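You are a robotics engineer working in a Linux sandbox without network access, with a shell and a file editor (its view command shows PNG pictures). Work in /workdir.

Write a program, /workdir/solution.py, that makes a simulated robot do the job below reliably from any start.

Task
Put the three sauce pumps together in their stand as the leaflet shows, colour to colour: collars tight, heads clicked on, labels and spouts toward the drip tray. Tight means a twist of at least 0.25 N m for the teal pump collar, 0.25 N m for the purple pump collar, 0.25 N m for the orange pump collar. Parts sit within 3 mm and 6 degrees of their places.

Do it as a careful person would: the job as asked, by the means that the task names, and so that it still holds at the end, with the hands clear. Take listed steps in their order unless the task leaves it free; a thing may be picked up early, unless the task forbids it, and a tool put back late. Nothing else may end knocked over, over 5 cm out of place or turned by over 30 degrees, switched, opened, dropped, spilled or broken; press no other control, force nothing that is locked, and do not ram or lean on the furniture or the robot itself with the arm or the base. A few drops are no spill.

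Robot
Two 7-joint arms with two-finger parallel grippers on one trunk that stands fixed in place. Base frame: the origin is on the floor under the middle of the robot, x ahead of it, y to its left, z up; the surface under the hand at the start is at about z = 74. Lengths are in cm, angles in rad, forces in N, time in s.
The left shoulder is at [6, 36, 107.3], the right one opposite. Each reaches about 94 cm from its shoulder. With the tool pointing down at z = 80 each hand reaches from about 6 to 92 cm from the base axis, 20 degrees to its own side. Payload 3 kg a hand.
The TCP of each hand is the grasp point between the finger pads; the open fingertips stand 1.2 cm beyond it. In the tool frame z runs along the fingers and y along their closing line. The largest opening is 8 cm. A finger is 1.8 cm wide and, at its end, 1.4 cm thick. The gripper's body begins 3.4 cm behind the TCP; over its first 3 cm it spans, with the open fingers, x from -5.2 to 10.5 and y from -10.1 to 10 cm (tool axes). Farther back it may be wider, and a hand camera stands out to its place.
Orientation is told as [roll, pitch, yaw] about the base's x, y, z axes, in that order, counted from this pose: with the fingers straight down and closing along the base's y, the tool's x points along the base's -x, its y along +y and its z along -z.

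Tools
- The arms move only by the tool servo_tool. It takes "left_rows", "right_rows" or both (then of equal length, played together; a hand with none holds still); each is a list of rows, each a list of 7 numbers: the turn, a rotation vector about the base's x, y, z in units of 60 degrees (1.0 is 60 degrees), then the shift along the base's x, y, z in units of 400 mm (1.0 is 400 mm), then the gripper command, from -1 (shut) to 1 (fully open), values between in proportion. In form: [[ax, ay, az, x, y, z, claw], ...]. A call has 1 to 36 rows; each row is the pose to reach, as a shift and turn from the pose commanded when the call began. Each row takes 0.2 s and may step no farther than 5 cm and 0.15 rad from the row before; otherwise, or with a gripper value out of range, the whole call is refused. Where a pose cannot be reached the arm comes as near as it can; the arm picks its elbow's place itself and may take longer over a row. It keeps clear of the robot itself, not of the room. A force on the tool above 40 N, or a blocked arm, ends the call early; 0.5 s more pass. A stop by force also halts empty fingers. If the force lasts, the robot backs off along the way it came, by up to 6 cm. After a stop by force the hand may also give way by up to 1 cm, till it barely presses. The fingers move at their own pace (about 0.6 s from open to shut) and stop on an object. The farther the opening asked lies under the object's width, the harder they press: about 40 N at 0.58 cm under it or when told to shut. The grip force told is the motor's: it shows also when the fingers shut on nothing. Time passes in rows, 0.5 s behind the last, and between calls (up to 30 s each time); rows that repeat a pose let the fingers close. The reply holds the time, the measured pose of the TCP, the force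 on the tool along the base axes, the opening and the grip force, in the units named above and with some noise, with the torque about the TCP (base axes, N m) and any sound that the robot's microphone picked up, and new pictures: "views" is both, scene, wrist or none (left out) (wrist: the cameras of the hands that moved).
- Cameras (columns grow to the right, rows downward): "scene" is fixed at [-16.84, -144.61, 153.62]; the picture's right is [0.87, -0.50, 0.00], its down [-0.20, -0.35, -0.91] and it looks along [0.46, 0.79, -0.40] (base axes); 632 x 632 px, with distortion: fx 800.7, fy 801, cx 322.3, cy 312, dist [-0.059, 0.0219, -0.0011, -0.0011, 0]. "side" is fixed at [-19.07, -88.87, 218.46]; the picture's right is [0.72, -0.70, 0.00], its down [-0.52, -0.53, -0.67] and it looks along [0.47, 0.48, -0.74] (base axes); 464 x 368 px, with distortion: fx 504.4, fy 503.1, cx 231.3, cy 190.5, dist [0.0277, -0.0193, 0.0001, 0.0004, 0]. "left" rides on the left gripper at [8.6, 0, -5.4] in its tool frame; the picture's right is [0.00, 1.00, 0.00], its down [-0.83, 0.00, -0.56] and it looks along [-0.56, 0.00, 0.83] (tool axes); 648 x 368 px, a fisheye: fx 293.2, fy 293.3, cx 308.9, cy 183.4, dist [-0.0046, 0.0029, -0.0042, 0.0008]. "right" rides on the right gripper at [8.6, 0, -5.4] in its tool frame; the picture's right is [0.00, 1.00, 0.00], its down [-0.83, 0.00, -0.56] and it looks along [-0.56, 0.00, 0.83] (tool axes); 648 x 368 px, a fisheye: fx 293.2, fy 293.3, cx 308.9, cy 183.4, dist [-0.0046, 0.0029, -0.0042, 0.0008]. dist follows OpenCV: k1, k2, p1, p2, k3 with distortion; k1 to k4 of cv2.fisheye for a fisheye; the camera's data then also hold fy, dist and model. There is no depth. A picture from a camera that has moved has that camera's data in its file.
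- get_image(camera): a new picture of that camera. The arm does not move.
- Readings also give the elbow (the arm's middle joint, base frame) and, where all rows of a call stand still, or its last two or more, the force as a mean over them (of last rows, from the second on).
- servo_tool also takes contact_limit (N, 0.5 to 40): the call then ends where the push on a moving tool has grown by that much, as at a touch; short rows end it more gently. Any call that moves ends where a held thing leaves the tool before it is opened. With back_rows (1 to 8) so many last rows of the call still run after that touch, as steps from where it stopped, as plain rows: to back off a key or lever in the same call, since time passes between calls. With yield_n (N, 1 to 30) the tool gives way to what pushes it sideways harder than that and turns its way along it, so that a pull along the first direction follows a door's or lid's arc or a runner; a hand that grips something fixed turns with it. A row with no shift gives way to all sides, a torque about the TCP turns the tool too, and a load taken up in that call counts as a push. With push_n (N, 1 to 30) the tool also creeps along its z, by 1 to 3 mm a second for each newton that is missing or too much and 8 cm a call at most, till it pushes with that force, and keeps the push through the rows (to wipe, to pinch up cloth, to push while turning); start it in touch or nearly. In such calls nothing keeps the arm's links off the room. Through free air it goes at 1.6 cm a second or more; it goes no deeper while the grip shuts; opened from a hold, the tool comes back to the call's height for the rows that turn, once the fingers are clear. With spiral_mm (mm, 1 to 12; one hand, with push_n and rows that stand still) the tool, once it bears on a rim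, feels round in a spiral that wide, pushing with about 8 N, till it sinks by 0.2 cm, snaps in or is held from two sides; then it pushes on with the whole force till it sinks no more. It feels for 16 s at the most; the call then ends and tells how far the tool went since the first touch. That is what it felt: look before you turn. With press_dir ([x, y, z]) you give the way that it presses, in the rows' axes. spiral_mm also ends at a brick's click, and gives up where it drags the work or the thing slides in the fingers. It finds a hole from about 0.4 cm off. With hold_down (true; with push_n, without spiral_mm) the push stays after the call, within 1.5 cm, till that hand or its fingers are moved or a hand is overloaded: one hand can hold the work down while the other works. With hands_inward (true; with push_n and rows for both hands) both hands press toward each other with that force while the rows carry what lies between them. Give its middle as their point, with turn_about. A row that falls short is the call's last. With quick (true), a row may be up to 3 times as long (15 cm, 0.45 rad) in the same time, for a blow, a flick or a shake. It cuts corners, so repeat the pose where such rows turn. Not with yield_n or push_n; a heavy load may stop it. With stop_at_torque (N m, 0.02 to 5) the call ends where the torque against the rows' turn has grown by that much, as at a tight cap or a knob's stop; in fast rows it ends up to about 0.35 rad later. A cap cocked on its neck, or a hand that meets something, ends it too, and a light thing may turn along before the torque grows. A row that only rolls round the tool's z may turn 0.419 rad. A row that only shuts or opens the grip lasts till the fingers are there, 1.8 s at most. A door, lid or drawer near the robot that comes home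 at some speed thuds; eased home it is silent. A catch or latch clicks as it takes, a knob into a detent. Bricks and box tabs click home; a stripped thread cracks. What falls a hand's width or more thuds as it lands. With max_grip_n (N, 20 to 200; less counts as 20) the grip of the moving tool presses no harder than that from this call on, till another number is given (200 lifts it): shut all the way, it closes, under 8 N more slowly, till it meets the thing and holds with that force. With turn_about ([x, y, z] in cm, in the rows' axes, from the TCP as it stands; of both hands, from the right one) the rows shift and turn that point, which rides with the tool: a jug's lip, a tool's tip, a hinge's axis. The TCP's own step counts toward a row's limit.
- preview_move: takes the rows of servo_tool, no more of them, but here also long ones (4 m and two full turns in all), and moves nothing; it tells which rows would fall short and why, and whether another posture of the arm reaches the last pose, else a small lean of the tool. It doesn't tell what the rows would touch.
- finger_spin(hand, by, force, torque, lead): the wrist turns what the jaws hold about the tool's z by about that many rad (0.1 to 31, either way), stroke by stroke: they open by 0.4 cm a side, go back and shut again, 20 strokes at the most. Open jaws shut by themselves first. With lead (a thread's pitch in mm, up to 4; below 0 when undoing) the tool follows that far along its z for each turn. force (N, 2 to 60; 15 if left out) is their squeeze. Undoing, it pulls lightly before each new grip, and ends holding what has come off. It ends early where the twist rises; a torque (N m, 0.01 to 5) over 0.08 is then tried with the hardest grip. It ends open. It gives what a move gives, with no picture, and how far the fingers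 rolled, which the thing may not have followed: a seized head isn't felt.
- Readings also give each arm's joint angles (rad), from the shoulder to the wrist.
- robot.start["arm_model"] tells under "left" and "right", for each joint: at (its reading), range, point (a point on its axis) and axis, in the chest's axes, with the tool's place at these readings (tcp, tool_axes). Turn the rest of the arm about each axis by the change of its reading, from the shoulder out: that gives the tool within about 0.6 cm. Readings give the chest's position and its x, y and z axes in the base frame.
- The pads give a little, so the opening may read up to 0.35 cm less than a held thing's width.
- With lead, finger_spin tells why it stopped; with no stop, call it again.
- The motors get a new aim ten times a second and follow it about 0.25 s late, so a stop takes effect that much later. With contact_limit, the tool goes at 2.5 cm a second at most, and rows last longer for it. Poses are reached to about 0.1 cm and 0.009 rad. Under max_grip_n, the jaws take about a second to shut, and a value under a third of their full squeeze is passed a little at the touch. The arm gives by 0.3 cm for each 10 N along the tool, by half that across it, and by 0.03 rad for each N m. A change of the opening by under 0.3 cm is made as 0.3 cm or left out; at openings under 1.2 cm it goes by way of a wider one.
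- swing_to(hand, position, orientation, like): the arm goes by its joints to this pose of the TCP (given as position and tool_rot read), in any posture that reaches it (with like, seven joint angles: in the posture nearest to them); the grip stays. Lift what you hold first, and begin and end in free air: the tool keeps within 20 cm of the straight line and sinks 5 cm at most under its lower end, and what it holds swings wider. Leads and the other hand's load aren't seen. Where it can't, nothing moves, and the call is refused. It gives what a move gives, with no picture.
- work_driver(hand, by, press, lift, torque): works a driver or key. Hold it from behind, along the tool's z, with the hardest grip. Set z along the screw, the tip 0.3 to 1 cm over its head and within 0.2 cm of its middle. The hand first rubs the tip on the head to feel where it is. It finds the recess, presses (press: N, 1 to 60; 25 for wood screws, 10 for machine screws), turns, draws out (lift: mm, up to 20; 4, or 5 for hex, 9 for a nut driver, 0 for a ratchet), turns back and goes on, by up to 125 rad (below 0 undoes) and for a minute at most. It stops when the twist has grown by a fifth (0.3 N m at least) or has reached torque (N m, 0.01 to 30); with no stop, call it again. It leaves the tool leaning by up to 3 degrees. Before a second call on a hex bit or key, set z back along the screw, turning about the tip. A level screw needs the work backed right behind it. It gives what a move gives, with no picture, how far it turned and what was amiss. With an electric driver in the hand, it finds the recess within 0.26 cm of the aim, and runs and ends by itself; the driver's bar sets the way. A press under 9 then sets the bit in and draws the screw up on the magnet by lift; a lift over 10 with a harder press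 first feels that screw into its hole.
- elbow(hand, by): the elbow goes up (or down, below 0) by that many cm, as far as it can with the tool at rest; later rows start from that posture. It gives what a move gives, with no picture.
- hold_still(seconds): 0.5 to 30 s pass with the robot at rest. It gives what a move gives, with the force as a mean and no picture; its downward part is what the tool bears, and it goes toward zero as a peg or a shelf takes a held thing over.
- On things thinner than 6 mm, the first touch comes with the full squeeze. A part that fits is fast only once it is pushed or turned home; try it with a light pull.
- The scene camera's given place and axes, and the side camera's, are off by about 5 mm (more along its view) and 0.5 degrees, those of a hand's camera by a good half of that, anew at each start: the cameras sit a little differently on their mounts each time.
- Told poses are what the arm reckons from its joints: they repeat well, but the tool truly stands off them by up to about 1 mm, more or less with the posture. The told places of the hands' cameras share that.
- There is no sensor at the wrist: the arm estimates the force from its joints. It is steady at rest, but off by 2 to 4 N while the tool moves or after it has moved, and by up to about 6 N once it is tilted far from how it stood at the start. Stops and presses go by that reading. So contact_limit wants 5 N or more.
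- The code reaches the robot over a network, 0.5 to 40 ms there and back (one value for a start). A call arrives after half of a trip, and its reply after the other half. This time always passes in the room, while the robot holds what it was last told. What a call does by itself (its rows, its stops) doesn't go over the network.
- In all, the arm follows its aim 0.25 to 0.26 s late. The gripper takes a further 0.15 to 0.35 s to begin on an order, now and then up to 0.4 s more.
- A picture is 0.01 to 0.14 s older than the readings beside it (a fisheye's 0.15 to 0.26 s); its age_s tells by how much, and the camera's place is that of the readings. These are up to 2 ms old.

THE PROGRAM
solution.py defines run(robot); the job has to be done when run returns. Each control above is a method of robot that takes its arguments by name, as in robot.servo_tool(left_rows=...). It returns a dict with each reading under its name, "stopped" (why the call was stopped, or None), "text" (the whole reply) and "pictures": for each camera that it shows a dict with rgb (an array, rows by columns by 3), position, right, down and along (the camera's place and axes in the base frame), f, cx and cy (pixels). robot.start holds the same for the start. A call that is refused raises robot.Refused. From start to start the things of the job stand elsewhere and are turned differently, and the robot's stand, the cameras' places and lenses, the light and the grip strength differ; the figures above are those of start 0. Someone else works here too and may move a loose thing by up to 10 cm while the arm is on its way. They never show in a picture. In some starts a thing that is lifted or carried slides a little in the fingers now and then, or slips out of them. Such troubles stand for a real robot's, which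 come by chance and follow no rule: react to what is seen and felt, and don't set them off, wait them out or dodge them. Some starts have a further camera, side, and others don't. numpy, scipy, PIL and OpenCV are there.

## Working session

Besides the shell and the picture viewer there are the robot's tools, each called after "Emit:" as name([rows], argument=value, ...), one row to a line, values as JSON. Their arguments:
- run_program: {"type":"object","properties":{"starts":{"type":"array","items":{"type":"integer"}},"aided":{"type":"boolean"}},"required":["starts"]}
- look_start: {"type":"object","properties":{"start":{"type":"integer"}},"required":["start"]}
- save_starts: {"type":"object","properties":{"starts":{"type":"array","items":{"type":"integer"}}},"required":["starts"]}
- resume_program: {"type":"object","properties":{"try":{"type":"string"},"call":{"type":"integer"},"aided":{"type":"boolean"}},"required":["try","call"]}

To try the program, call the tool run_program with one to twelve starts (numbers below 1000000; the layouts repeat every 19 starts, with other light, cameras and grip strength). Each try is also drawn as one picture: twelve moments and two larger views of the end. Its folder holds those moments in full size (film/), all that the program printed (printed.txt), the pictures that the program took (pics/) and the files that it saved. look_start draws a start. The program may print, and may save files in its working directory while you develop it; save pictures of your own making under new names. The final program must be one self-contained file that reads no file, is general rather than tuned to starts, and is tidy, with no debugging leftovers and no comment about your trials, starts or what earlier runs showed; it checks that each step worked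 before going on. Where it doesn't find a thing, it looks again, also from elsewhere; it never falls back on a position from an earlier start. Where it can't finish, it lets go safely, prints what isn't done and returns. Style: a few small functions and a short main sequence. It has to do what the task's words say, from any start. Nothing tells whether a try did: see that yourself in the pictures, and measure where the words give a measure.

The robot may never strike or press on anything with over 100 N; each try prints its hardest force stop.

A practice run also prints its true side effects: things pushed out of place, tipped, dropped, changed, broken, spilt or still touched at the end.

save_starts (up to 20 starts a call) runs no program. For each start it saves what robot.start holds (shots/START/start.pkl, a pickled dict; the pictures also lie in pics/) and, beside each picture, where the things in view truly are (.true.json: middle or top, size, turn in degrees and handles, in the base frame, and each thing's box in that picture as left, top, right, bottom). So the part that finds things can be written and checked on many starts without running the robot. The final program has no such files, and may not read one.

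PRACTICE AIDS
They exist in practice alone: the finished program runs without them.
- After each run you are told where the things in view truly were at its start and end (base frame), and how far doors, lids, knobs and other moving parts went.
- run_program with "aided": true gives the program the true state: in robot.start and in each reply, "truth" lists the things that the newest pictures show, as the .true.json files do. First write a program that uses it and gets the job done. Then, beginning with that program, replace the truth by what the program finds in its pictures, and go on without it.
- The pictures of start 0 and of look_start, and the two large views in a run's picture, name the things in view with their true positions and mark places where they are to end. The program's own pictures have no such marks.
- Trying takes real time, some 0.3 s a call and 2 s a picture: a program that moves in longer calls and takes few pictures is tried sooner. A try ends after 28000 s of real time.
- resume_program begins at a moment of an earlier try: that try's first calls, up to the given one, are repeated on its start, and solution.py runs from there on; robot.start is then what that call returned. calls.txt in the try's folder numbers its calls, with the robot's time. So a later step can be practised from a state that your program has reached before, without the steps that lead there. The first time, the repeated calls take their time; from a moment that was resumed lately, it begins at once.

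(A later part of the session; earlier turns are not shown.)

```bash
cd /workdir && cat src/c_search.py src/d_arm.py
```

```text
# ---------------------------------------------------------------- searching

class Volume:
    """How much each cell of a box of space looks like one stuff, over all the pictures that show it."""

    def __init__(self, views, name, low, high, step):
        self.low, self.step, self.taken = np.asarray(low, float), step, []
        axes = [np.arange(a, b, step) for a, b in zip(low, high)]
        self.points = np.stack(np.meshgrid(*axes, indexing='ij'), -1)
        total, count = 0.0, 0.0
        for view in views:
            values, seen = view.sample(name, self.points.reshape(len(axes[0]), -1, 3))
            total, count = total + values * seen, count + seen
        self.cells = (total / (np.maximum(count, min(3, len(views))) + .3)).reshape(self.points.shape[:3])

    def erase(self, thing, margin):
        local = carry(inverse(thing.pose), self.points)
        near = ((local > thing.solid.low - margin) & (local < thing.solid.high + margin)).all(-1)
        near[near] = thing.solid.distance(local[near]) < margin
        self.cells[near] = 0
        self.taken.append(thing)

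    def vacant(self, points):
        """Whether the points lie, for the most part, outside the things that are known already."""
        return all((t.solid.distance(carry(inverse(t.pose), points)) < 0).mean() < .25 for t in self.taken)

    def match(self, solid, probes, weights, turns, size, count, highest):
        """Poses that fill the cells well, best first; their lowest point is at most that high over the table."""
        blob = ndimage.gaussian_filter(self.cells, size / self.step, mode='nearest')
        blob -= .8 * ndimage.gaussian_filter(blob, np.array([2, 2, 0]) * size / self.step, mode='nearest')
        places = np.array(np.unravel_index(np.argsort(-blob, axis=None)[:12 * count], blob.shape)).T
        middle = probes[weights > 0].mean(0)
        pad = int(np.linalg.norm(probes - middle, axis=1).max() / self.step) + 2
        cells = np.pad(self.cells, pad)
        strides = np.array(cells.strides) // cells.itemsize
        found = []
        for index, turned in enumerate(turns):
            lowest = self.low[2] + places[:, 2] * self.step + carry(turned, solid.corners - middle)[:, 2].min() - TABLE
            chosen = places[(lowest > -1) & (lowest < highest)][:count]
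            reach = np.rint(carry(turned, probes - middle) / self.step).astype(int) @ strides
            scores = cells.ravel()[((chosen + pad) @ strides)[:, None] + reach] @ weights
            found.append(np.c_[scores, np.full(len(chosen), index), self.low + chosen * self.step])
        found = np.concatenate(found)
        return (shift(*row[2:]) @ turns[int(row[1])] @ shift(*-middle) for row in found[np.argsort(-found[:, 0])[:20000]])


def probes_of(solid, step, skin, level=None):
    """Points inside a shape, which count for it, and points in a shell around it, which count against it."""
    points = solid.lattice(step, 2 * skin)
    if level:
        points[:, 2] = level
    distance = solid.distance(points)
    inside, around = points[distance < 0], points[(distance > skin) & (distance < 2 * skin)]
    inside, around = (p[np.random.default_rng(0).permutation(len(p))[:120]] for p in (inside, around))
    return np.r_[inside, around], np.r_[np.full(len(inside), 1 / len(inside)), np.full(len(around), -.7 / len(around))]


def tipped(tilts, rolls):
    """Turns that tip a thing over each way by each tilt, rolled about its own axis."""
    return [turn('zyz', a, t, r) for t in tilts for a in range(0, 360, 12 if t > 45 else 40) for r in rolls]


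RIM_PROBES = np.r_[box([-2.3, 2.3], np.arange(-10, 10.1, 1), [1.4]), box(np.arange(-2, 2.1, .5), [-11, 11], [1.4])]
SEARCH = {  # cell size, probes with their weights, upright headings, other turns, blur and number of the places tried
    'stand': (.7, probes_of(SOLIDS['stand'], 1, 1, 1.3), range(0, 360, 5), [], 4, 3000),
    'tray': (.4, (RIM_PROBES, np.full(len(RIM_PROBES), 1 / len(RIM_PROBES))), range(0, 180, 3),
             [turn('zxy', a, *t) for a in range(0, 180, 3) for t in ((-6, 0), (6, 0), (0, -14), (0, 14))], 2.5, 9000),
    'bottle': (.7, probes_of(SOLIDS['bottle'], .7, .7), range(0, 90, 10), tipped((5, 30, 65, 90), (0, 45)), 2, 1500),
    'collar': (.4, probes_of(SOLIDS['collar'], .35, .5), [0], tipped((5, 30, 60, 90), [0]), .8, 500),
    'head': (.35, probes_of(SOLIDS['head'], .25, .5), range(0, 360, 6), tipped((90,), (90, 270)) + tipped((10, 170), (0, 180)), 1, 900),
    'tube': (.35, probes_of(Solid(BOSS), .2, .4), [0], tipped((5, 45, 90), [0]), .5, 600)}


def distinct(poses, solid, count):
    """The first few poses that differ in the space they fill, and no more than three about any one place."""
    chosen, marks, middle = [], solid.corners[::5], solid.corners.mean(0)
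    places, reach = np.zeros((0, 3)), .35 * (solid.high - solid.low).max()
    for pose in poses:
        near = np.flatnonzero(np.linalg.norm(places - carry(pose, middle), axis=1) < reach)
        if len(near) < 3 and all(solid.distance(carry(inverse(chosen[k]) @ pose, marks)).max() > .7 for k in near):
            chosen.append(pose)
            places = np.r_[places, [carry(pose, middle)]]
            if len(chosen) == count:
                break
    return chosen


def rested(thing, pose):
    """The pose set flat on the floor that it is near, and how it is then free to move; None if it is not near one."""
    axis = np.abs(pose[2, :3]).argmax()
    up = pose[:3, axis] * np.sign(pose[2, axis])
    flat = pose.copy()
    flat[:3, :3] = spin(unit(np.cross(up, [0, 0, 1])) * np.arccos(min(up[2], 1)))[:3, :3] @ pose[:3, :3]
    middle = thing.solid.corners.mean(0)
    flat[:3, 3] += carry(pose, middle) - carry(flat, middle)
    gaps = [floor - carry(flat, thing.solid.corners)[:, 2].min() for floor in (TABLE, TABLE + BOARD)]
    if thing.kind == 'tube':
        gaps = [TABLE + RACK_TOP - flat[2, 3]]
    gap = min(gaps, key=abs)
    if up[2] > .95 and abs(gap) < .9 and (axis == 2 or thing.kind == 'bottle'):
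        level = np.arange(3) == axis
        return shift(z=gap) @ flat, spread(np.where(level, .01, 1), np.where(level, 20, .1))


def refine(thing, pose, views, rough=False, reaches=(8, 5, 3, 2, 2)):
    """The support and pose of the best fit nearby; lying flat on a floor is the likelier."""
    looks = Thing(thing.kind, thing.colour, pose).looks(rough)
    free = fit(looks, pose, views, spread(1, 15), reaches)
    found = [(support(looks, free, views) - .04, free)]
    resting = rested(thing, free) or rested(thing, pose)
    if resting:
        flat = fit(looks, resting[0], views, resting[1], reaches)
        found.append((support(looks, flat, views), flat))
    return max(found, key=first)


def variants(thing, pose):
    """Poses that a fit may have mistaken for this one."""
    middle = shift(*(thing.solid.low + thing.solid.high) / 2)
    turns = [turn(axis, angle) for axis in 'xy' for angle in (-9, 9)] + [shift(z=-.4), shift(z=.4)]
    turns += {'bottle': [turn('z', 30), turn('z', -30)] + [shift(z=z) @ turn('x', 180) for z in (-1, -2.2)],
              'tube': [shift(z=z) @ turn('x', 180) for z in (5.4, 6.6)], 'stand': [turn('z', 180)]}.get(thing.kind, [])
    return [pose @ middle @ t @ inverse(middle) for t in turns]


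def search(thing, views, low, high, others):
    """The support and pose of the thing's best match in that box of space."""
    step, (probes, weights), headings, other_turns, size, places = SEARCH[thing.kind]
    volume = Volume(views, thing.looks(True)[0][0], low, high, step)
    for other in others:
        volume.erase(other, .6)
    highest = 3.3 if thing.kind in ('stand', 'tray', 'bottle') else 20
    poses = [pose for turns, count in (([turn('z', a) for a in headings], 8), (other_turns, 9)) if turns
             for pose in distinct(volume.match(thing.solid, probes, weights, turns, size, places, highest), thing.solid, count)]
    found = [refine(thing, pose, views, True, (12, 8, 8, 5, 3, 2)) for pose in poses]
    best = max([pair for pair in found if volume.vacant(carry(pair[1], probes[weights > 0]))] or [(0, poses[0])], key=first)
    for _ in range(2 if tilt(best[1]) > 1 or best[0] < .6 else 0):
        best = max([best] + [refine(thing, pose, views, True) for pose in variants(thing, best[1])], key=first)
    return best


def right_way_up(pose, views):
    """A collar's pose, turned over if need be: its top has the small hole, and its foot the wide mouth."""
    def shown(pose):
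        return sum(support([('grey', [rim])], pose, [view]) for rim, side in ((COLLAR_HOLE, 1), (COLLAR_MOUTH, -1))
                   for view in views if side * unit(carry(inverse(pose), view.pose[:3, 3]))[2] > .35)
    return max(pose, pose @ OVER, key=shown)


def read_label(pose, views):
    """For a bottle: how well a label shows, its colour, and the pose turned so that the label faces -x."""
    found = [(0.0, None, pose)]
    patch = box([-2.62], np.linspace(-1.6, 1.6, 7), np.linspace(3.6, 7.6, 9))
    for quarter in range(0, 360, 90):
        turned = pose @ turn('z', quarter)
        for colour in COLOURS:
            samples = [view.sample(colour, carry(turned, patch)[None]) for view in views if faces(turned, view)]
            shown = sum(np.minimum(values * 2.5, 1)[seen].sum() for values, seen in samples)
            found.append((shown / (sum(seen.sum() for _, seen in samples) + 15), colour, turned))
    return max(found, key=first)


# ---------------------------------------------------------------- arms

class Trouble(Exception):
    """A step did not go as planned."""


def skin(pieces, step):
    """Points all over the faces of convex pieces."""
    weights = np.array([(u, v, 40 - u - v) for u in range(41) for v in range(41 - u)]) / 40
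    points = np.concatenate([weights @ face for piece in pieces for face in piece[ConvexHull(piece).simplices]])
    points = np.r_[np.concatenate(pieces), points]
    return points[np.unique(np.rint(points / step), axis=0, return_index=True)[1]]


FINGER_SKIN = skin(FINGER, .5)
BODY_SKIN = np.r_[skin(PALM, .8), skin(WRIST, 1.6)]


def hand_skin(opening):
    finger = FINGER_SKIN + [0, opening / 2, 0]
    return np.r_[finger, finger * [1, -1, 1], BODY_SKIN]


def clearance(points, things, most=2.0):
    """How far the points keep from the table and from these things, counted up to `most`."""
    least = min(most, points[:, 2].min() - TABLE)
    for thing in things:
        local = carry(inverse(thing.pose), points)
        near = local[((local > thing.solid.low - least) & (local < thing.solid.high + least)).all(1)]
        if len(near):
            least = min(least, thing.solid.distance(near).min())
        if least <= 0:
            break
    return least


class Load:
    """A part in a hand."""

    def __init__(self, part, grasp, hold, width):
        self.part, self.grasp, self.width = part, grasp, width
        self.hold = hold                # its pose in the tool's axes
        self.origin = part.pose         # where it was taken from


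class Arm:
    def __init__(self, robot, name):
        self.robot, self.name, self.side = robot, name, 1 if name == 'left' else -1
        self.shoulder = np.array([6, 36 * self.side, 107.3])
        self.home = shift(45, 48 * self.side, 105) @ tool()
        self.mount = np.eye(4)          # the camera's true seat, from its told one
        self.stand = None               # the stand's pose as this arm reckons it
        self.opening = 8.0              # the opening asked of the fingers
        self.lead = 3.0                 # how far it has to back off along its fingers before it goes up
        self.missed = []                # poses that the arm has failed to get to
        self.load = None
        self.read(robot.start)

    def read(self, reply):
        self.pose = shift(*reply[self.name + '_position']) @ turn('zyx', *np.degrees(reply[self.name + '_tool_rot'][::-1])) @ tool()
        self.width = reply[self.name + '_gripper_width']
        self.force = np.array(reply[self.name + '_ft_force'])
        self.swivel = reply[self.name + '_joint angles'][2]
        return reply

    def look(self):
        return View(self.robot.get_image(camera=self.name)['pictures'][self.name], self)

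    def split(self, pose):
        """The tool's swing away from straight down, its yaw within the wrist's range, and the middle of that range."""
        up = -pose[:3, 2]
        swing = unit(np.array([-up[1], up[0], 0])) * np.arccos(np.clip(up[2], -1, 1))
        out = pose[:3, 3] + WRIST_BACK * up - self.shoulder
        middle = np.degrees(np.arctan2(out[1], out[0])) - 45 * self.side
        return swing, (heading(spin(-swing) @ pose @ tool()) - middle + 180) % 360 - 180 + middle, middle

    def spare(self, pose):
        """How many cm of reach the arm has left at this pose; below 0 it doesn't get there."""
        out = carry(pose, [0, 0, -WRIST_BACK]) - self.shoulder
        along = out @ pose[:3, 2]
        _, yaw, middle = self.split(pose)
        bent_back = np.r_[unit(out[:2]), .55] @ pose[:3, 2]
        return min(71 - np.hypot(along, np.sqrt(out @ out - along ** 2) - 8.8), (152 - abs(yaw - middle)) / 5, 60 * (.56 - bent_back))

    def line(self, start, goal, step):
        """The poses from start to goal, one for each row."""
        (swing0, yaw0, _), (swing1, yaw1, _) = self.split(start), self.split(goal)
        way = goal[:3, 3] - start[:3, 3]
        angle = np.radians(abs(yaw1 - yaw0)) + np.linalg.norm(swing1 - swing0)
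        count = int(max(np.linalg.norm(way) / step, angle / min(.12, step / 12))) + 1
        return [shift(*start[:3, 3] + t * way) @ spin(swing0 + t * (swing1 - swing0)) @ tool(yaw0 + t * (yaw1 - yaw0))
                for t in np.arange(1, count + 1) / count]

    def call(self, control, **arguments):
        """Use one of the robot's controls, and see that the load is still there afterwards."""
        try:
            reply = self.read(getattr(self.robot, control)(**arguments))
        except self.robot.Refused as refusal:
            raise Trouble(f'{self.name} arm: {refusal}') from None
        stopped = reply['stopped'] or ''
        if self.load and (self.width < self.load.width / 2 or 'left the tool' in stopped):
            lost, self.load = self.load, None
            lost.part.pose = self.pose @ lost.hold
            raise Trouble(f'the {lost.part} slipped out of the fingers')
        if 'blocked' in stopped:
            self.missed.append(self.pose)
            raise Trouble(f'the {self.name} arm was blocked')
        return reply

    def servo(self, poses, **options):
        rows = [[*rotvec(pose @ inverse(self.pose)) / np.radians(60), *(pose - self.pose)[:3, 3] / 40, self.opening / 4 - 1]
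                for pose in poses]
        return self.call('servo_tool', **{self.name + '_rows': rows}, views='none', **options)

    def follow(self, poses, **options):
        """Go through the poses in as many calls as it takes; tell what stopped the arm, if anything did."""
        while poses:
            turns = [np.linalg.norm(rotvec(pose @ inverse(self.pose))) > 2.8 for pose in poses[:36]]
            count = turns.index(True) if any(turns) else len(turns)
            stopped = self.servo(poses[:count], **options)['stopped']
            if stopped:
                return stopped
            miss = offset(self.pose, poses[count - 1])
            if not options and (np.linalg.norm(miss[:3]) > .3 or np.linalg.norm(miss[3:]) > .02):
                self.servo(self.line(self.pose, poses[count - 1], 2) + [poses[count - 1]] * 2)
                miss = offset(self.pose, poses[count - 1])
                if np.linalg.norm(miss[:3]) > .5 or np.linalg.norm(miss[3:]) > .035:
                    self.missed.append(poses[count - 1])
                    raise Trouble(f'the {self.name} arm fell short')
            poses = poses[count:]

    def move(self, *goals, step=4.0):
        """Go through free air by straight lines, and come to rest."""
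        poses = [self.pose]
        for goal in goals:
            poses += self.line(poses[-1], goal, step)
        stopped = self.follow(poses[1:] + poses[-1:] * 2)
        if stopped:
            raise Trouble(f'{self.name} arm: {stopped}')

    def feel(self, goal, limit, beyond=0.0, step=.3):
        """Go straight to the goal, or that far below it, till something pushes back; tell the height left."""
        stopped = self.follow(self.line(self.pose, shift(z=-beyond) @ goal, step), contact_limit=limit)
        log('   feel', round(self.pose[2, 3] - goal[2, 3], 2), self.force, (stopped or '')[:60])
        return self.pose[2, 3] - goal[2, 3]

    def lifted(self, pose):
        """The pose, raised as far as the hand and its load need to pass over everything."""
        points = hand_skin(self.opening if self.load is None else self.width)
        if self.load:
            points = np.r_[points, carry(self.load.hold, self.load.part.solid.corners)]
        return shift(z=max(0, CRUISE - carry(pose, points)[:, 2].min())) @ pose

    def travel(self, goal):
        """Go up, across and down."""
        across = [self.lifted(pose) for pose in [self.pose] + self.line(self.pose, goal, 3.2)]
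        if np.hypot(*(goal - self.pose)[:2, 3]) < 1 and np.linalg.norm(offset(self.pose, goal)[3:]) < .15:
            across = []
        self.move(*across, goal)

    def grip(self, opening, force=200):
        self.opening = min(opening, 8.0)
        self.servo([self.pose], max_grip_n=force)
```

```bash
cd /workdir && cat src/e_scene.py src/f_plan.py
```

```text
# ---------------------------------------------------------------- the scene

AROUND = (180, 108, 36, -36, -108)
FOUND = {'stand': .55, 'tray': .5, 'bottle': .48, 'tube': .4, 'collar': .62, 'head': .62}


class Scene:
    def __init__(self, robot):
        self.right, self.left = self.arms = Arm(robot, 'right'), Arm(robot, 'left')
        self.stand, self.rack, self.leaflet = Thing('stand'), Thing('rack'), Thing('leaflet')
        self.parts = [Thing('tray')] + [Thing('bottle') for _ in COLOURS]
        self.parts += [Thing(kind, colour) for kind in ('tube', 'collar', 'head') for colour in COLOURS]

    def every(self, *kinds):
        return [part for kind in kinds for part in self.parts if part.kind == kind]

    def part(self, kind, colour):
        return next(part for part in self.every(kind) if part.colour == colour)

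    def known(self, but=None):
        return [t for t in (self.stand, self.rack, self.leaflet, *self.parts) if t.pose is not None and t is not but]

    def seat(self, part, stand=None):
        """Where the part belongs."""
        x, y = (-3.55, 0) if part.kind == 'tray' else (3.1, POCKET_Y[part.colour])
        return (self.stand.pose if stand is None else stand) @ shift(x, y, SEAT_Z[part.kind])

    def at_seat(self, part, above=.3, aside=.4, lean=4.5, askew=4.0):
        """Whether the part is seen to be where it belongs, within these bounds in cm and degrees."""
        if not part.views or part.kind == 'bottle' and not part.labelled:
            return False
        miss, period = inverse(self.seat(part, part.views[-1].arm.stand)) @ part.pose, SYMMETRY[part.kind]
        twist = abs((heading(miss) + period / 2) % period - period / 2) if period > 90 else 0
        return np.hypot(*miss[:2, 3]) < aside and -.4 < miss[2, 3] < above and tilt(miss) < lean and twist <= askew

    def perched(self, part):
        """Whether a collar or head is on its pump, so that it needs no more than fastening."""
        return part.kind in REST and self.at_seat(part, REST[part.kind] + .45, .5, 9, 180)

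    def use(self, arm):
        """Get the other arm out of the way, and this arm's elbow up if it has swung aside."""
        for other in self.arms:
            if other is not arm and np.linalg.norm(offset(other.pose, other.home)[:3]) > 2:
                other.travel(other.home)
        if abs(arm.swivel) > .7:
            arm.call('elbow', hand=arm.name, by=30)
            log('   elbow', arm.swivel)
        return arm

    def viewpoint(self, arm, target, azimuth, distance):
        """A pose from which the camera looks down at the target, from that side as far as the arm gets there."""
        for elevation, aside in itertools.product((56, 64, 72, 80, 90), (0, 30, -30)):
            camera = carry(shift(*target) @ turn('zy', azimuth + aside, -elevation), [distance, 0, 0])
            pose = arm.lifted(shift(*camera) @ tool(azimuth + aside + 180, 60 - elevation) @ shift(*-CAMERA))
            if arm.spare(pose) > 1 and clearance(carry(pose, hand_skin(8)), self.known()) > 1.5:
                return pose

    def survey(self, target, distance, azimuths, arm=None):
        """Pictures of a place from several sides."""
        arm = arm or (self.left if target[1] > 0 else self.right)
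        poses = [self.viewpoint(arm, target, azimuth, distance) for azimuth in azimuths]
        poses = sorted((pose for pose in poses if pose is not None), key=lambda pose: arm.split(pose)[1])
        if not poses:
            raise Trouble('no view of that place is within reach')
        if arm.split(arm.pose)[1] > arm.split(poses[len(poses) // 2])[1]:
            poses.reverse()
        if not arm.load:
            arm.opening = 8.0
        views = []
        for pose in poses:
            self.use(arm).travel(pose)
            views.append(arm.look())
        return views

    def find_stand(self, views):
        for centre in ((65, 0), (65, 25), (65, -25), None):
            score, pose = search(self.stand, views, [35, -50, TABLE + .6], [95, 50, TABLE + 2.1], [])
            log('stand', round(score, 2), err(self.stand, pose))
            if score > FOUND['stand']:
                self.stand.pose = shift(*pose[:2, 3], TABLE) @ turn('z', heading(pose))
                return
            if centre:
                views = self.survey([*centre, TABLE], 36, (180, 130, -130))
        raise Trouble('the stand is not to be seen')

    def calibrate(self, arm):
        views = self.survey(self.stand.middle, 24, (180, 100, -100, 20 * arm.side), arm)
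        self.stand.pose = arm.stand = levelled(calibrate(self.stand, arm, views))
        log('calibrated', arm.name, err(self.stand), offset(np.eye(4), arm.mount) * [1, 1, 1, 57, 57, 57], support(self.stand.looks(), self.stand.pose, views))

    def match(self, part, views, centre, radius):
        top = {'tray': 4.5, 'bottle': 13.5, 'tube': 15}.get(part.kind, 6)
        if np.linalg.norm(centre[:2] - self.stand.middle[:2]) < radius + 8:
            top = max(top, SEAT_Z[part.kind] + part.solid.high[2] + 1)
        return search(part, views, [*centre[:2] - radius, TABLE], [*centre[:2] + radius, TABLE + top], self.known(part))

    def scan(self, parts, centre, radius):
        """Look for the parts around that place, and again from nearer where a match is doubtful."""
        views = self.survey([*centre[:2], TABLE + 4], 18 + .65 * radius, AROUND)
        for part in parts:
            shown, (score, pose) = views, self.match(part, views, centre, radius)
            log('scan', part, round(score, 2), err(part, pose))
            if FOUND[part.kind] * .6 < score and (score < FOUND[part.kind] + .1 or tilt(pose) > 3):
                middle = carry(pose, part.solid.corners.mean(0))
                shown = self.survey(middle, 24, (180, 90, 0, -90))
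                score, pose = max(self.match(part, shown, middle, 4 + (part.solid.high - part.solid.low).max() / 2),
                                  refine(part, pose, shown, True), key=first)
                log('  near', part, round(score, 2), err(part, pose))
            if score > FOUND[part.kind]:
                part.pose, part.views = right_way_up(pose, shown) if part.kind == 'collar' else pose, shown

    def inspect(self, part, views):
        """Refit a part near its last pose; tell whether the pictures show it there."""
        score, pose = refine(part, part.pose, views)
        log('inspect', part, round(score, 2), err(part, pose))
        part.pose, part.views = (pose, views) if score > FOUND[part.kind] else (part.pose, [])
        return bool(part.views)

    def find(self, part):
        """Look where the part was last, then around that place, then all over the table."""
        places = [(carry(self.stand.pose, [x, y, 0]), 26) for x, y in ((-6, 0), (-2, 32), (-2, -30), (-25, 20), (-25, -20))]
        if part.pose is not None:
            if np.linalg.norm((part.pose - self.stand.pose)[:2, 3]) < 11 and part.pose[2, 3] < TABLE + SEAT_Z[part.kind] + 2:
                if self.inspect(part, self.survey(part.middle, 22, (180, 110, -110))):
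                    return
            last = part.middle
            places = [(last, 14 + 9 * (part.kind == 'tray'))] + sorted(places, key=lambda p: np.linalg.norm(p[0] - last))
        part.pose, part.labelled, part.staged = None, False, False
        for centre, radius in places:
            self.scan([part], centre, radius)
            if part.views:
                return
        raise Trouble(f'the {part} is not to be seen')

    def identify(self, bottle):
        """Find the bottle's label, looking at each of its sides if need be."""
        score, colour, pose = read_label(bottle.pose, bottle.views)
        if score < .55:
            bottle.views = bottle.views + self.survey(bottle.middle, 22, heading(bottle.pose) + np.arange(0, 360, 90))
            score, colour, pose = read_label(refine(bottle, bottle.pose, bottle.views, True)[1], bottle.views)
        log('label', colour, round(score, 2))
        namesakes = [other for other in self.every('bottle') if other is not bottle and other.colour == colour]
        if score > .3 and not any(other.seated for other in namesakes):
            for other in namesakes:
                other.colour, other.pose, other.views, other.labelled = bottle.colour, None, [], False
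            bottle.colour, bottle.pose, bottle.labelled = colour, pose, True

    def place_rack(self):
        """The rack stands under the tubes that hang in it."""
        tubes = [tube.pose[:3, 3] for tube in self.every('tube') if tube.views and tube.pose[2, 3] > TABLE + 9]
        if len(tubes) > 1:
            dx, dy, _ = np.linalg.svd(tubes - np.mean(tubes, axis=0))[2][0]
            self.rack.pose = shift(*np.mean(tubes, axis=0)) @ turn('z', np.degrees(np.arctan2(dy, dx)) - 90)

    def explore(self, start):
        """Find the stand, and with each hand's camera the parts on its side of the stand."""
        self.find_stand([View(start['pictures'][arm.name], arm) for arm in self.arms])
        self.leaflet.pose = self.stand.pose
        self.calibrate(self.right)
        self.scan(self.every('collar', 'head', 'tube'), carry(self.stand.pose, [0, -30, 0]), 22)
        self.place_rack()
        self.calibrate(self.left)
        self.scan(self.every('bottle', 'tray'), carry(self.stand.pose, [-2, 32, 0]), 26)
        for bottle in self.every('bottle'):
            if bottle.views:
                self.identify(bottle)


# ---------------------------------------------------------------- planning

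Grasp = namedtuple('Grasp', 'pose width opening cost lead', defaults=[3.0])
Plan = namedtuple('Plan', 'cost arm grasp goal')


def pinch(tip, yaw, pitch, aside=0.0):
    """The tool over a thing's axis, or that far to the camera's side of it, with the fingertips at that height."""
    height = tip + 1.2 * np.cos(np.radians(pitch)) + .9 * np.sin(np.radians(abs(pitch)))
    return turn('z', yaw) @ shift(-aside, 0, height) @ tool(0, pitch)


def leaning(pitch):
    """The cost and lead of a grasp with that pitch; the steep ones reach in under the rack."""
    return (3.5, 7.0) if pitch < -47 else (abs(pitch) / 25, 3.0)


FASTENING = {   # square on, as turning and pressing want it
    'collar': [Grasp(pinch(1.2, yaw, 0), 3.9, 5.2, 0) for yaw in range(0, 360, 15)],
    'head': [Grasp(pinch(1.2, yaw, 0), 2.55, 4.0, 0) for yaw in (0, 180)]}
GRASPS = {
    'tray': [Grasp(turn('z', wall) @ shift(-2.3, y) @ pinch(.68, yaw, 0), .3, 2.4, abs(y))
             for wall in (0, 180) for y in (0, 2, -2, 4, -4) for yaw in (90, -90)],
    'bottle': [Grasp(shift(z=7.9) @ tool(yaw, pitch), 5.2, 6.6, abs(pitch) / 40 + (yaw != 0) * .3)
               for yaw in range(0, 360, 90) for pitch in (0, 10, -10, 20, -20, 30, -30, 45, -45, 55, -55, 65, -65)],
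    'tube': [Grasp(pinch(.45, yaw, pitch), 1.3, 3.0, abs(pitch) / 30)
             for yaw in range(0, 360, 15) for pitch in (0, 10, 20, 30, -20, 45, -45)],
    'collar': FASTENING['collar'] + [
        Grasp(pinch(.8, yaw, pitch, aside), 3.9, 5.2, .6 + aside + leaning(pitch)[0], leaning(pitch)[1])
        for yaw in range(0, 360, 15)
        for pitch, aside in (*itertools.product((12, 20, 28), (0, .4)), (45, 0), (-15, 0), (-30, 0), (-45, 0), (-48, 0), (-54, 0))],
    'head': [Grasp(pinch(1.2 if pitch == 0 else 1, back + side * yaw, pitch, aside * (1 if back else -1)), 2.55, 4.0,
                   yaw / 60 + 3 * aside + leaning(pitch)[0], leaning(pitch)[1])
             for back in (0, 180) for yaw, aside in ((0, 0), (15, 0), (30, 0), (45, .25), (62, .75)) for side in (1, -1)
             for pitch in (0, 12, 22, -15, -30, -48, -55)]}
FALLEN = {      # for parts that lie on their side or their top; a head is taken by its stem, clear of its wider top
    'tube': [Grasp(pinch(.45, yaw, pitch, .4 * np.sign(pitch)), 1.3, 3.0, 0)
             for yaw in range(0, 360, 15) for pitch in (40, -40, 55, -55, 70, -70, 85, -85)],
    'collar': [Grasp(pose, 3.9, 5.2, 0) for yaw in range(0, 360, 15) for pose in (
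        *(shift(z=1) @ tool(yaw, pitch) @ shift(z=-.5) for pitch in (45, -45, 65, -65, 90, -90)),
        *(OVER @ pinch(.8, yaw, pitch) for pitch in (0, 20, -20, -54)))],
    'head': [Grasp(turn('z', roll) @ shift(z=height) @ turn('x', side * swing) @ tool(yaw) @ shift(z=-.65), 1.74, 3.0, cost)
             for swing, height, cost in ((90, .15, 0), (79, -.07, .3), (69, -.3, 1.1), (120, 0, 1), (180, .4, 0))
             for side in (1, -1) for roll in (0, 11, -11) for yaw in (90, -90)]}
LEANS = {       # from upright, at which a part can be put on the table, and its rolls about its own axis
    'tray': ((0,), (0, 180)), 'bottle': ((0, 90), range(0, 360, 90)), 'tube': ((83,), range(0, 360, 15)),
    'collar': ((0, 97, 180), range(0, 360, 15)), 'head': ((0, 90, 180), (90, 270))}


def grasps_for(part):
    return (FALLEN if part.toppled and part.kind in FALLEN else GRASPS)[part.kind]


def effort(arm, part, place, grasp, obstacles):
    """How awkward it is for the hand to get at the part in that place, and away; infinite where it can't."""
    pose = place @ grasp.pose
    spare = min(arm.spare(pose), arm.spare(shift(z=max(CRUISE + 6 - pose[2, 3], 6)) @ pose))
    if spare < 0:
        return np.inf
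    hand = hand_skin(grasp.opening)
    points = np.concatenate([carry(backed(pose, way, grasp.lead), hand) for way in np.arange(0, grasp.lead + 6.1, 1.5)])
    if clearance(points, [Thing(part.kind, pose=place)], .05) < 0 and part.kind != 'tray':
        return np.inf
    if pose[2, 2] > -.99 and (grasp.lead == 3 or place is not part.pose):
        points = np.concatenate([points] + [carry(shift(z=z) @ pose, hand) for z in (2.5, 5, 9)])
    floor = min(TABLE + BOARD, carry(place, part.solid.corners)[:, 2].min())
    room = clearance(points, [thing for thing in obstacles if np.hypot(*(thing.middle - pose[:3, 3])[:2]) < 45])
    room = min(room, carry(pose, BODY_SKIN)[:, 2].min() - floor)
    if room < .1 or points[:, 2].min() < floor:
        return np.inf
    swing, yaw, middle = arm.split(pose)
    missed = sum(np.linalg.norm(offset(pose, other) * [1, 1, 1, 40, 40, 40]) < 14 for other in arm.missed)
    return 4 * missed + .6 / room + 4 / (spare + 1) + ((yaw - middle - 25 * arm.side) / 130) ** 2 + 2 * swing @ swing


def plan(scene, part, goals, grasps):
    """The easiest way to take the part where it lies and to set it down at one of the goals, or None."""
    plans, obstacles = [], scene.known(part)
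    for arm in scene.arms:
        efforts = {}
        for grasp in grasps:
            taking = grasp.cost + effort(arm, part, part.pose, grasp, obstacles)
            for goal in goals if taking < np.inf else ():
                key = ((goal @ grasp.pose).round(2) + 0).tobytes()
                if key not in efforts:
                    efforts[key] = effort(arm, part, goal, grasp, obstacles)
                plans.append(Plan(taking + efforts[key], arm, grasp, goal))
    return min((option for option in plans if option.cost < np.inf), key=first, default=None)


def plan_seating(scene, part):
    """A toppled head may go on facing any way, and is turned afterwards."""
    headings = range(0, 360, 15 if part.kind == 'head' and part.toppled else SYMMETRY[part.kind])
    return plan(scene, part, [scene.seat(part) @ turn('z', yaw) for yaw in headings], grasps_for(part))


def plan_fastening(scene, part):
    return plan(scene, part, [part.pose if part.kind == 'collar' else scene.seat(part)], FASTENING[part.kind])


def grounded(part, pose):
    """The pose, shifted so that the part rests on the origin."""
    corners = carry(pose, part.solid.corners)
    return shift(*-(corners.min(0) + corners.max(0))[:2] / 2, -corners[:, 2].min()) @ pose


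def plan_staging(scene, part):
    """Put the part on the bare table in front of the stand: upright if it can be, or else with its top toward the robot."""
    spots = [scene.stand.pose @ shift(x, y) for x in (-19, -24) for y in (0, -4, 4, -9, 9)]
    spot = max(spots, key=lambda spot: min(11, *(thing.solid.distance(carry(inverse(thing.pose) @ spot, [[0, 0, 1]]))[0]
                                                 for thing in scene.known(part))))
    (leans, rolls), headings = LEANS[part.kind], (0,) if part.kind == 'tray' else range(-75, 76, 30)
    for lean in (lean for lean in leans if lean < tilt(part.pose) + (-45 if part.staged else 45)):
        goals = [spot @ grounded(part, turn('zyz', yaw, -lean, roll)) for yaw in headings for roll in rolls]
        way = plan(scene, part, goals, grasps_for(part))
        if way:
            return way


def hemmed_in(scene, part):
    """Whether the hands could hardly get at a loose collar or head once the bottles stand in the stand."""
    later = [Thing(kind, colour, scene.seat(Thing(kind, colour))) for kind in ('bottle', 'tube') for colour in COLOURS]
    obstacles = later + [thing for thing in scene.known(part) if thing.kind not in ('bottle', 'tube')]
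    return min(grasp.cost + effort(arm, part, part.pose, grasp, obstacles) for arm in scene.arms for grasp in grasps_for(part)) > 4
```

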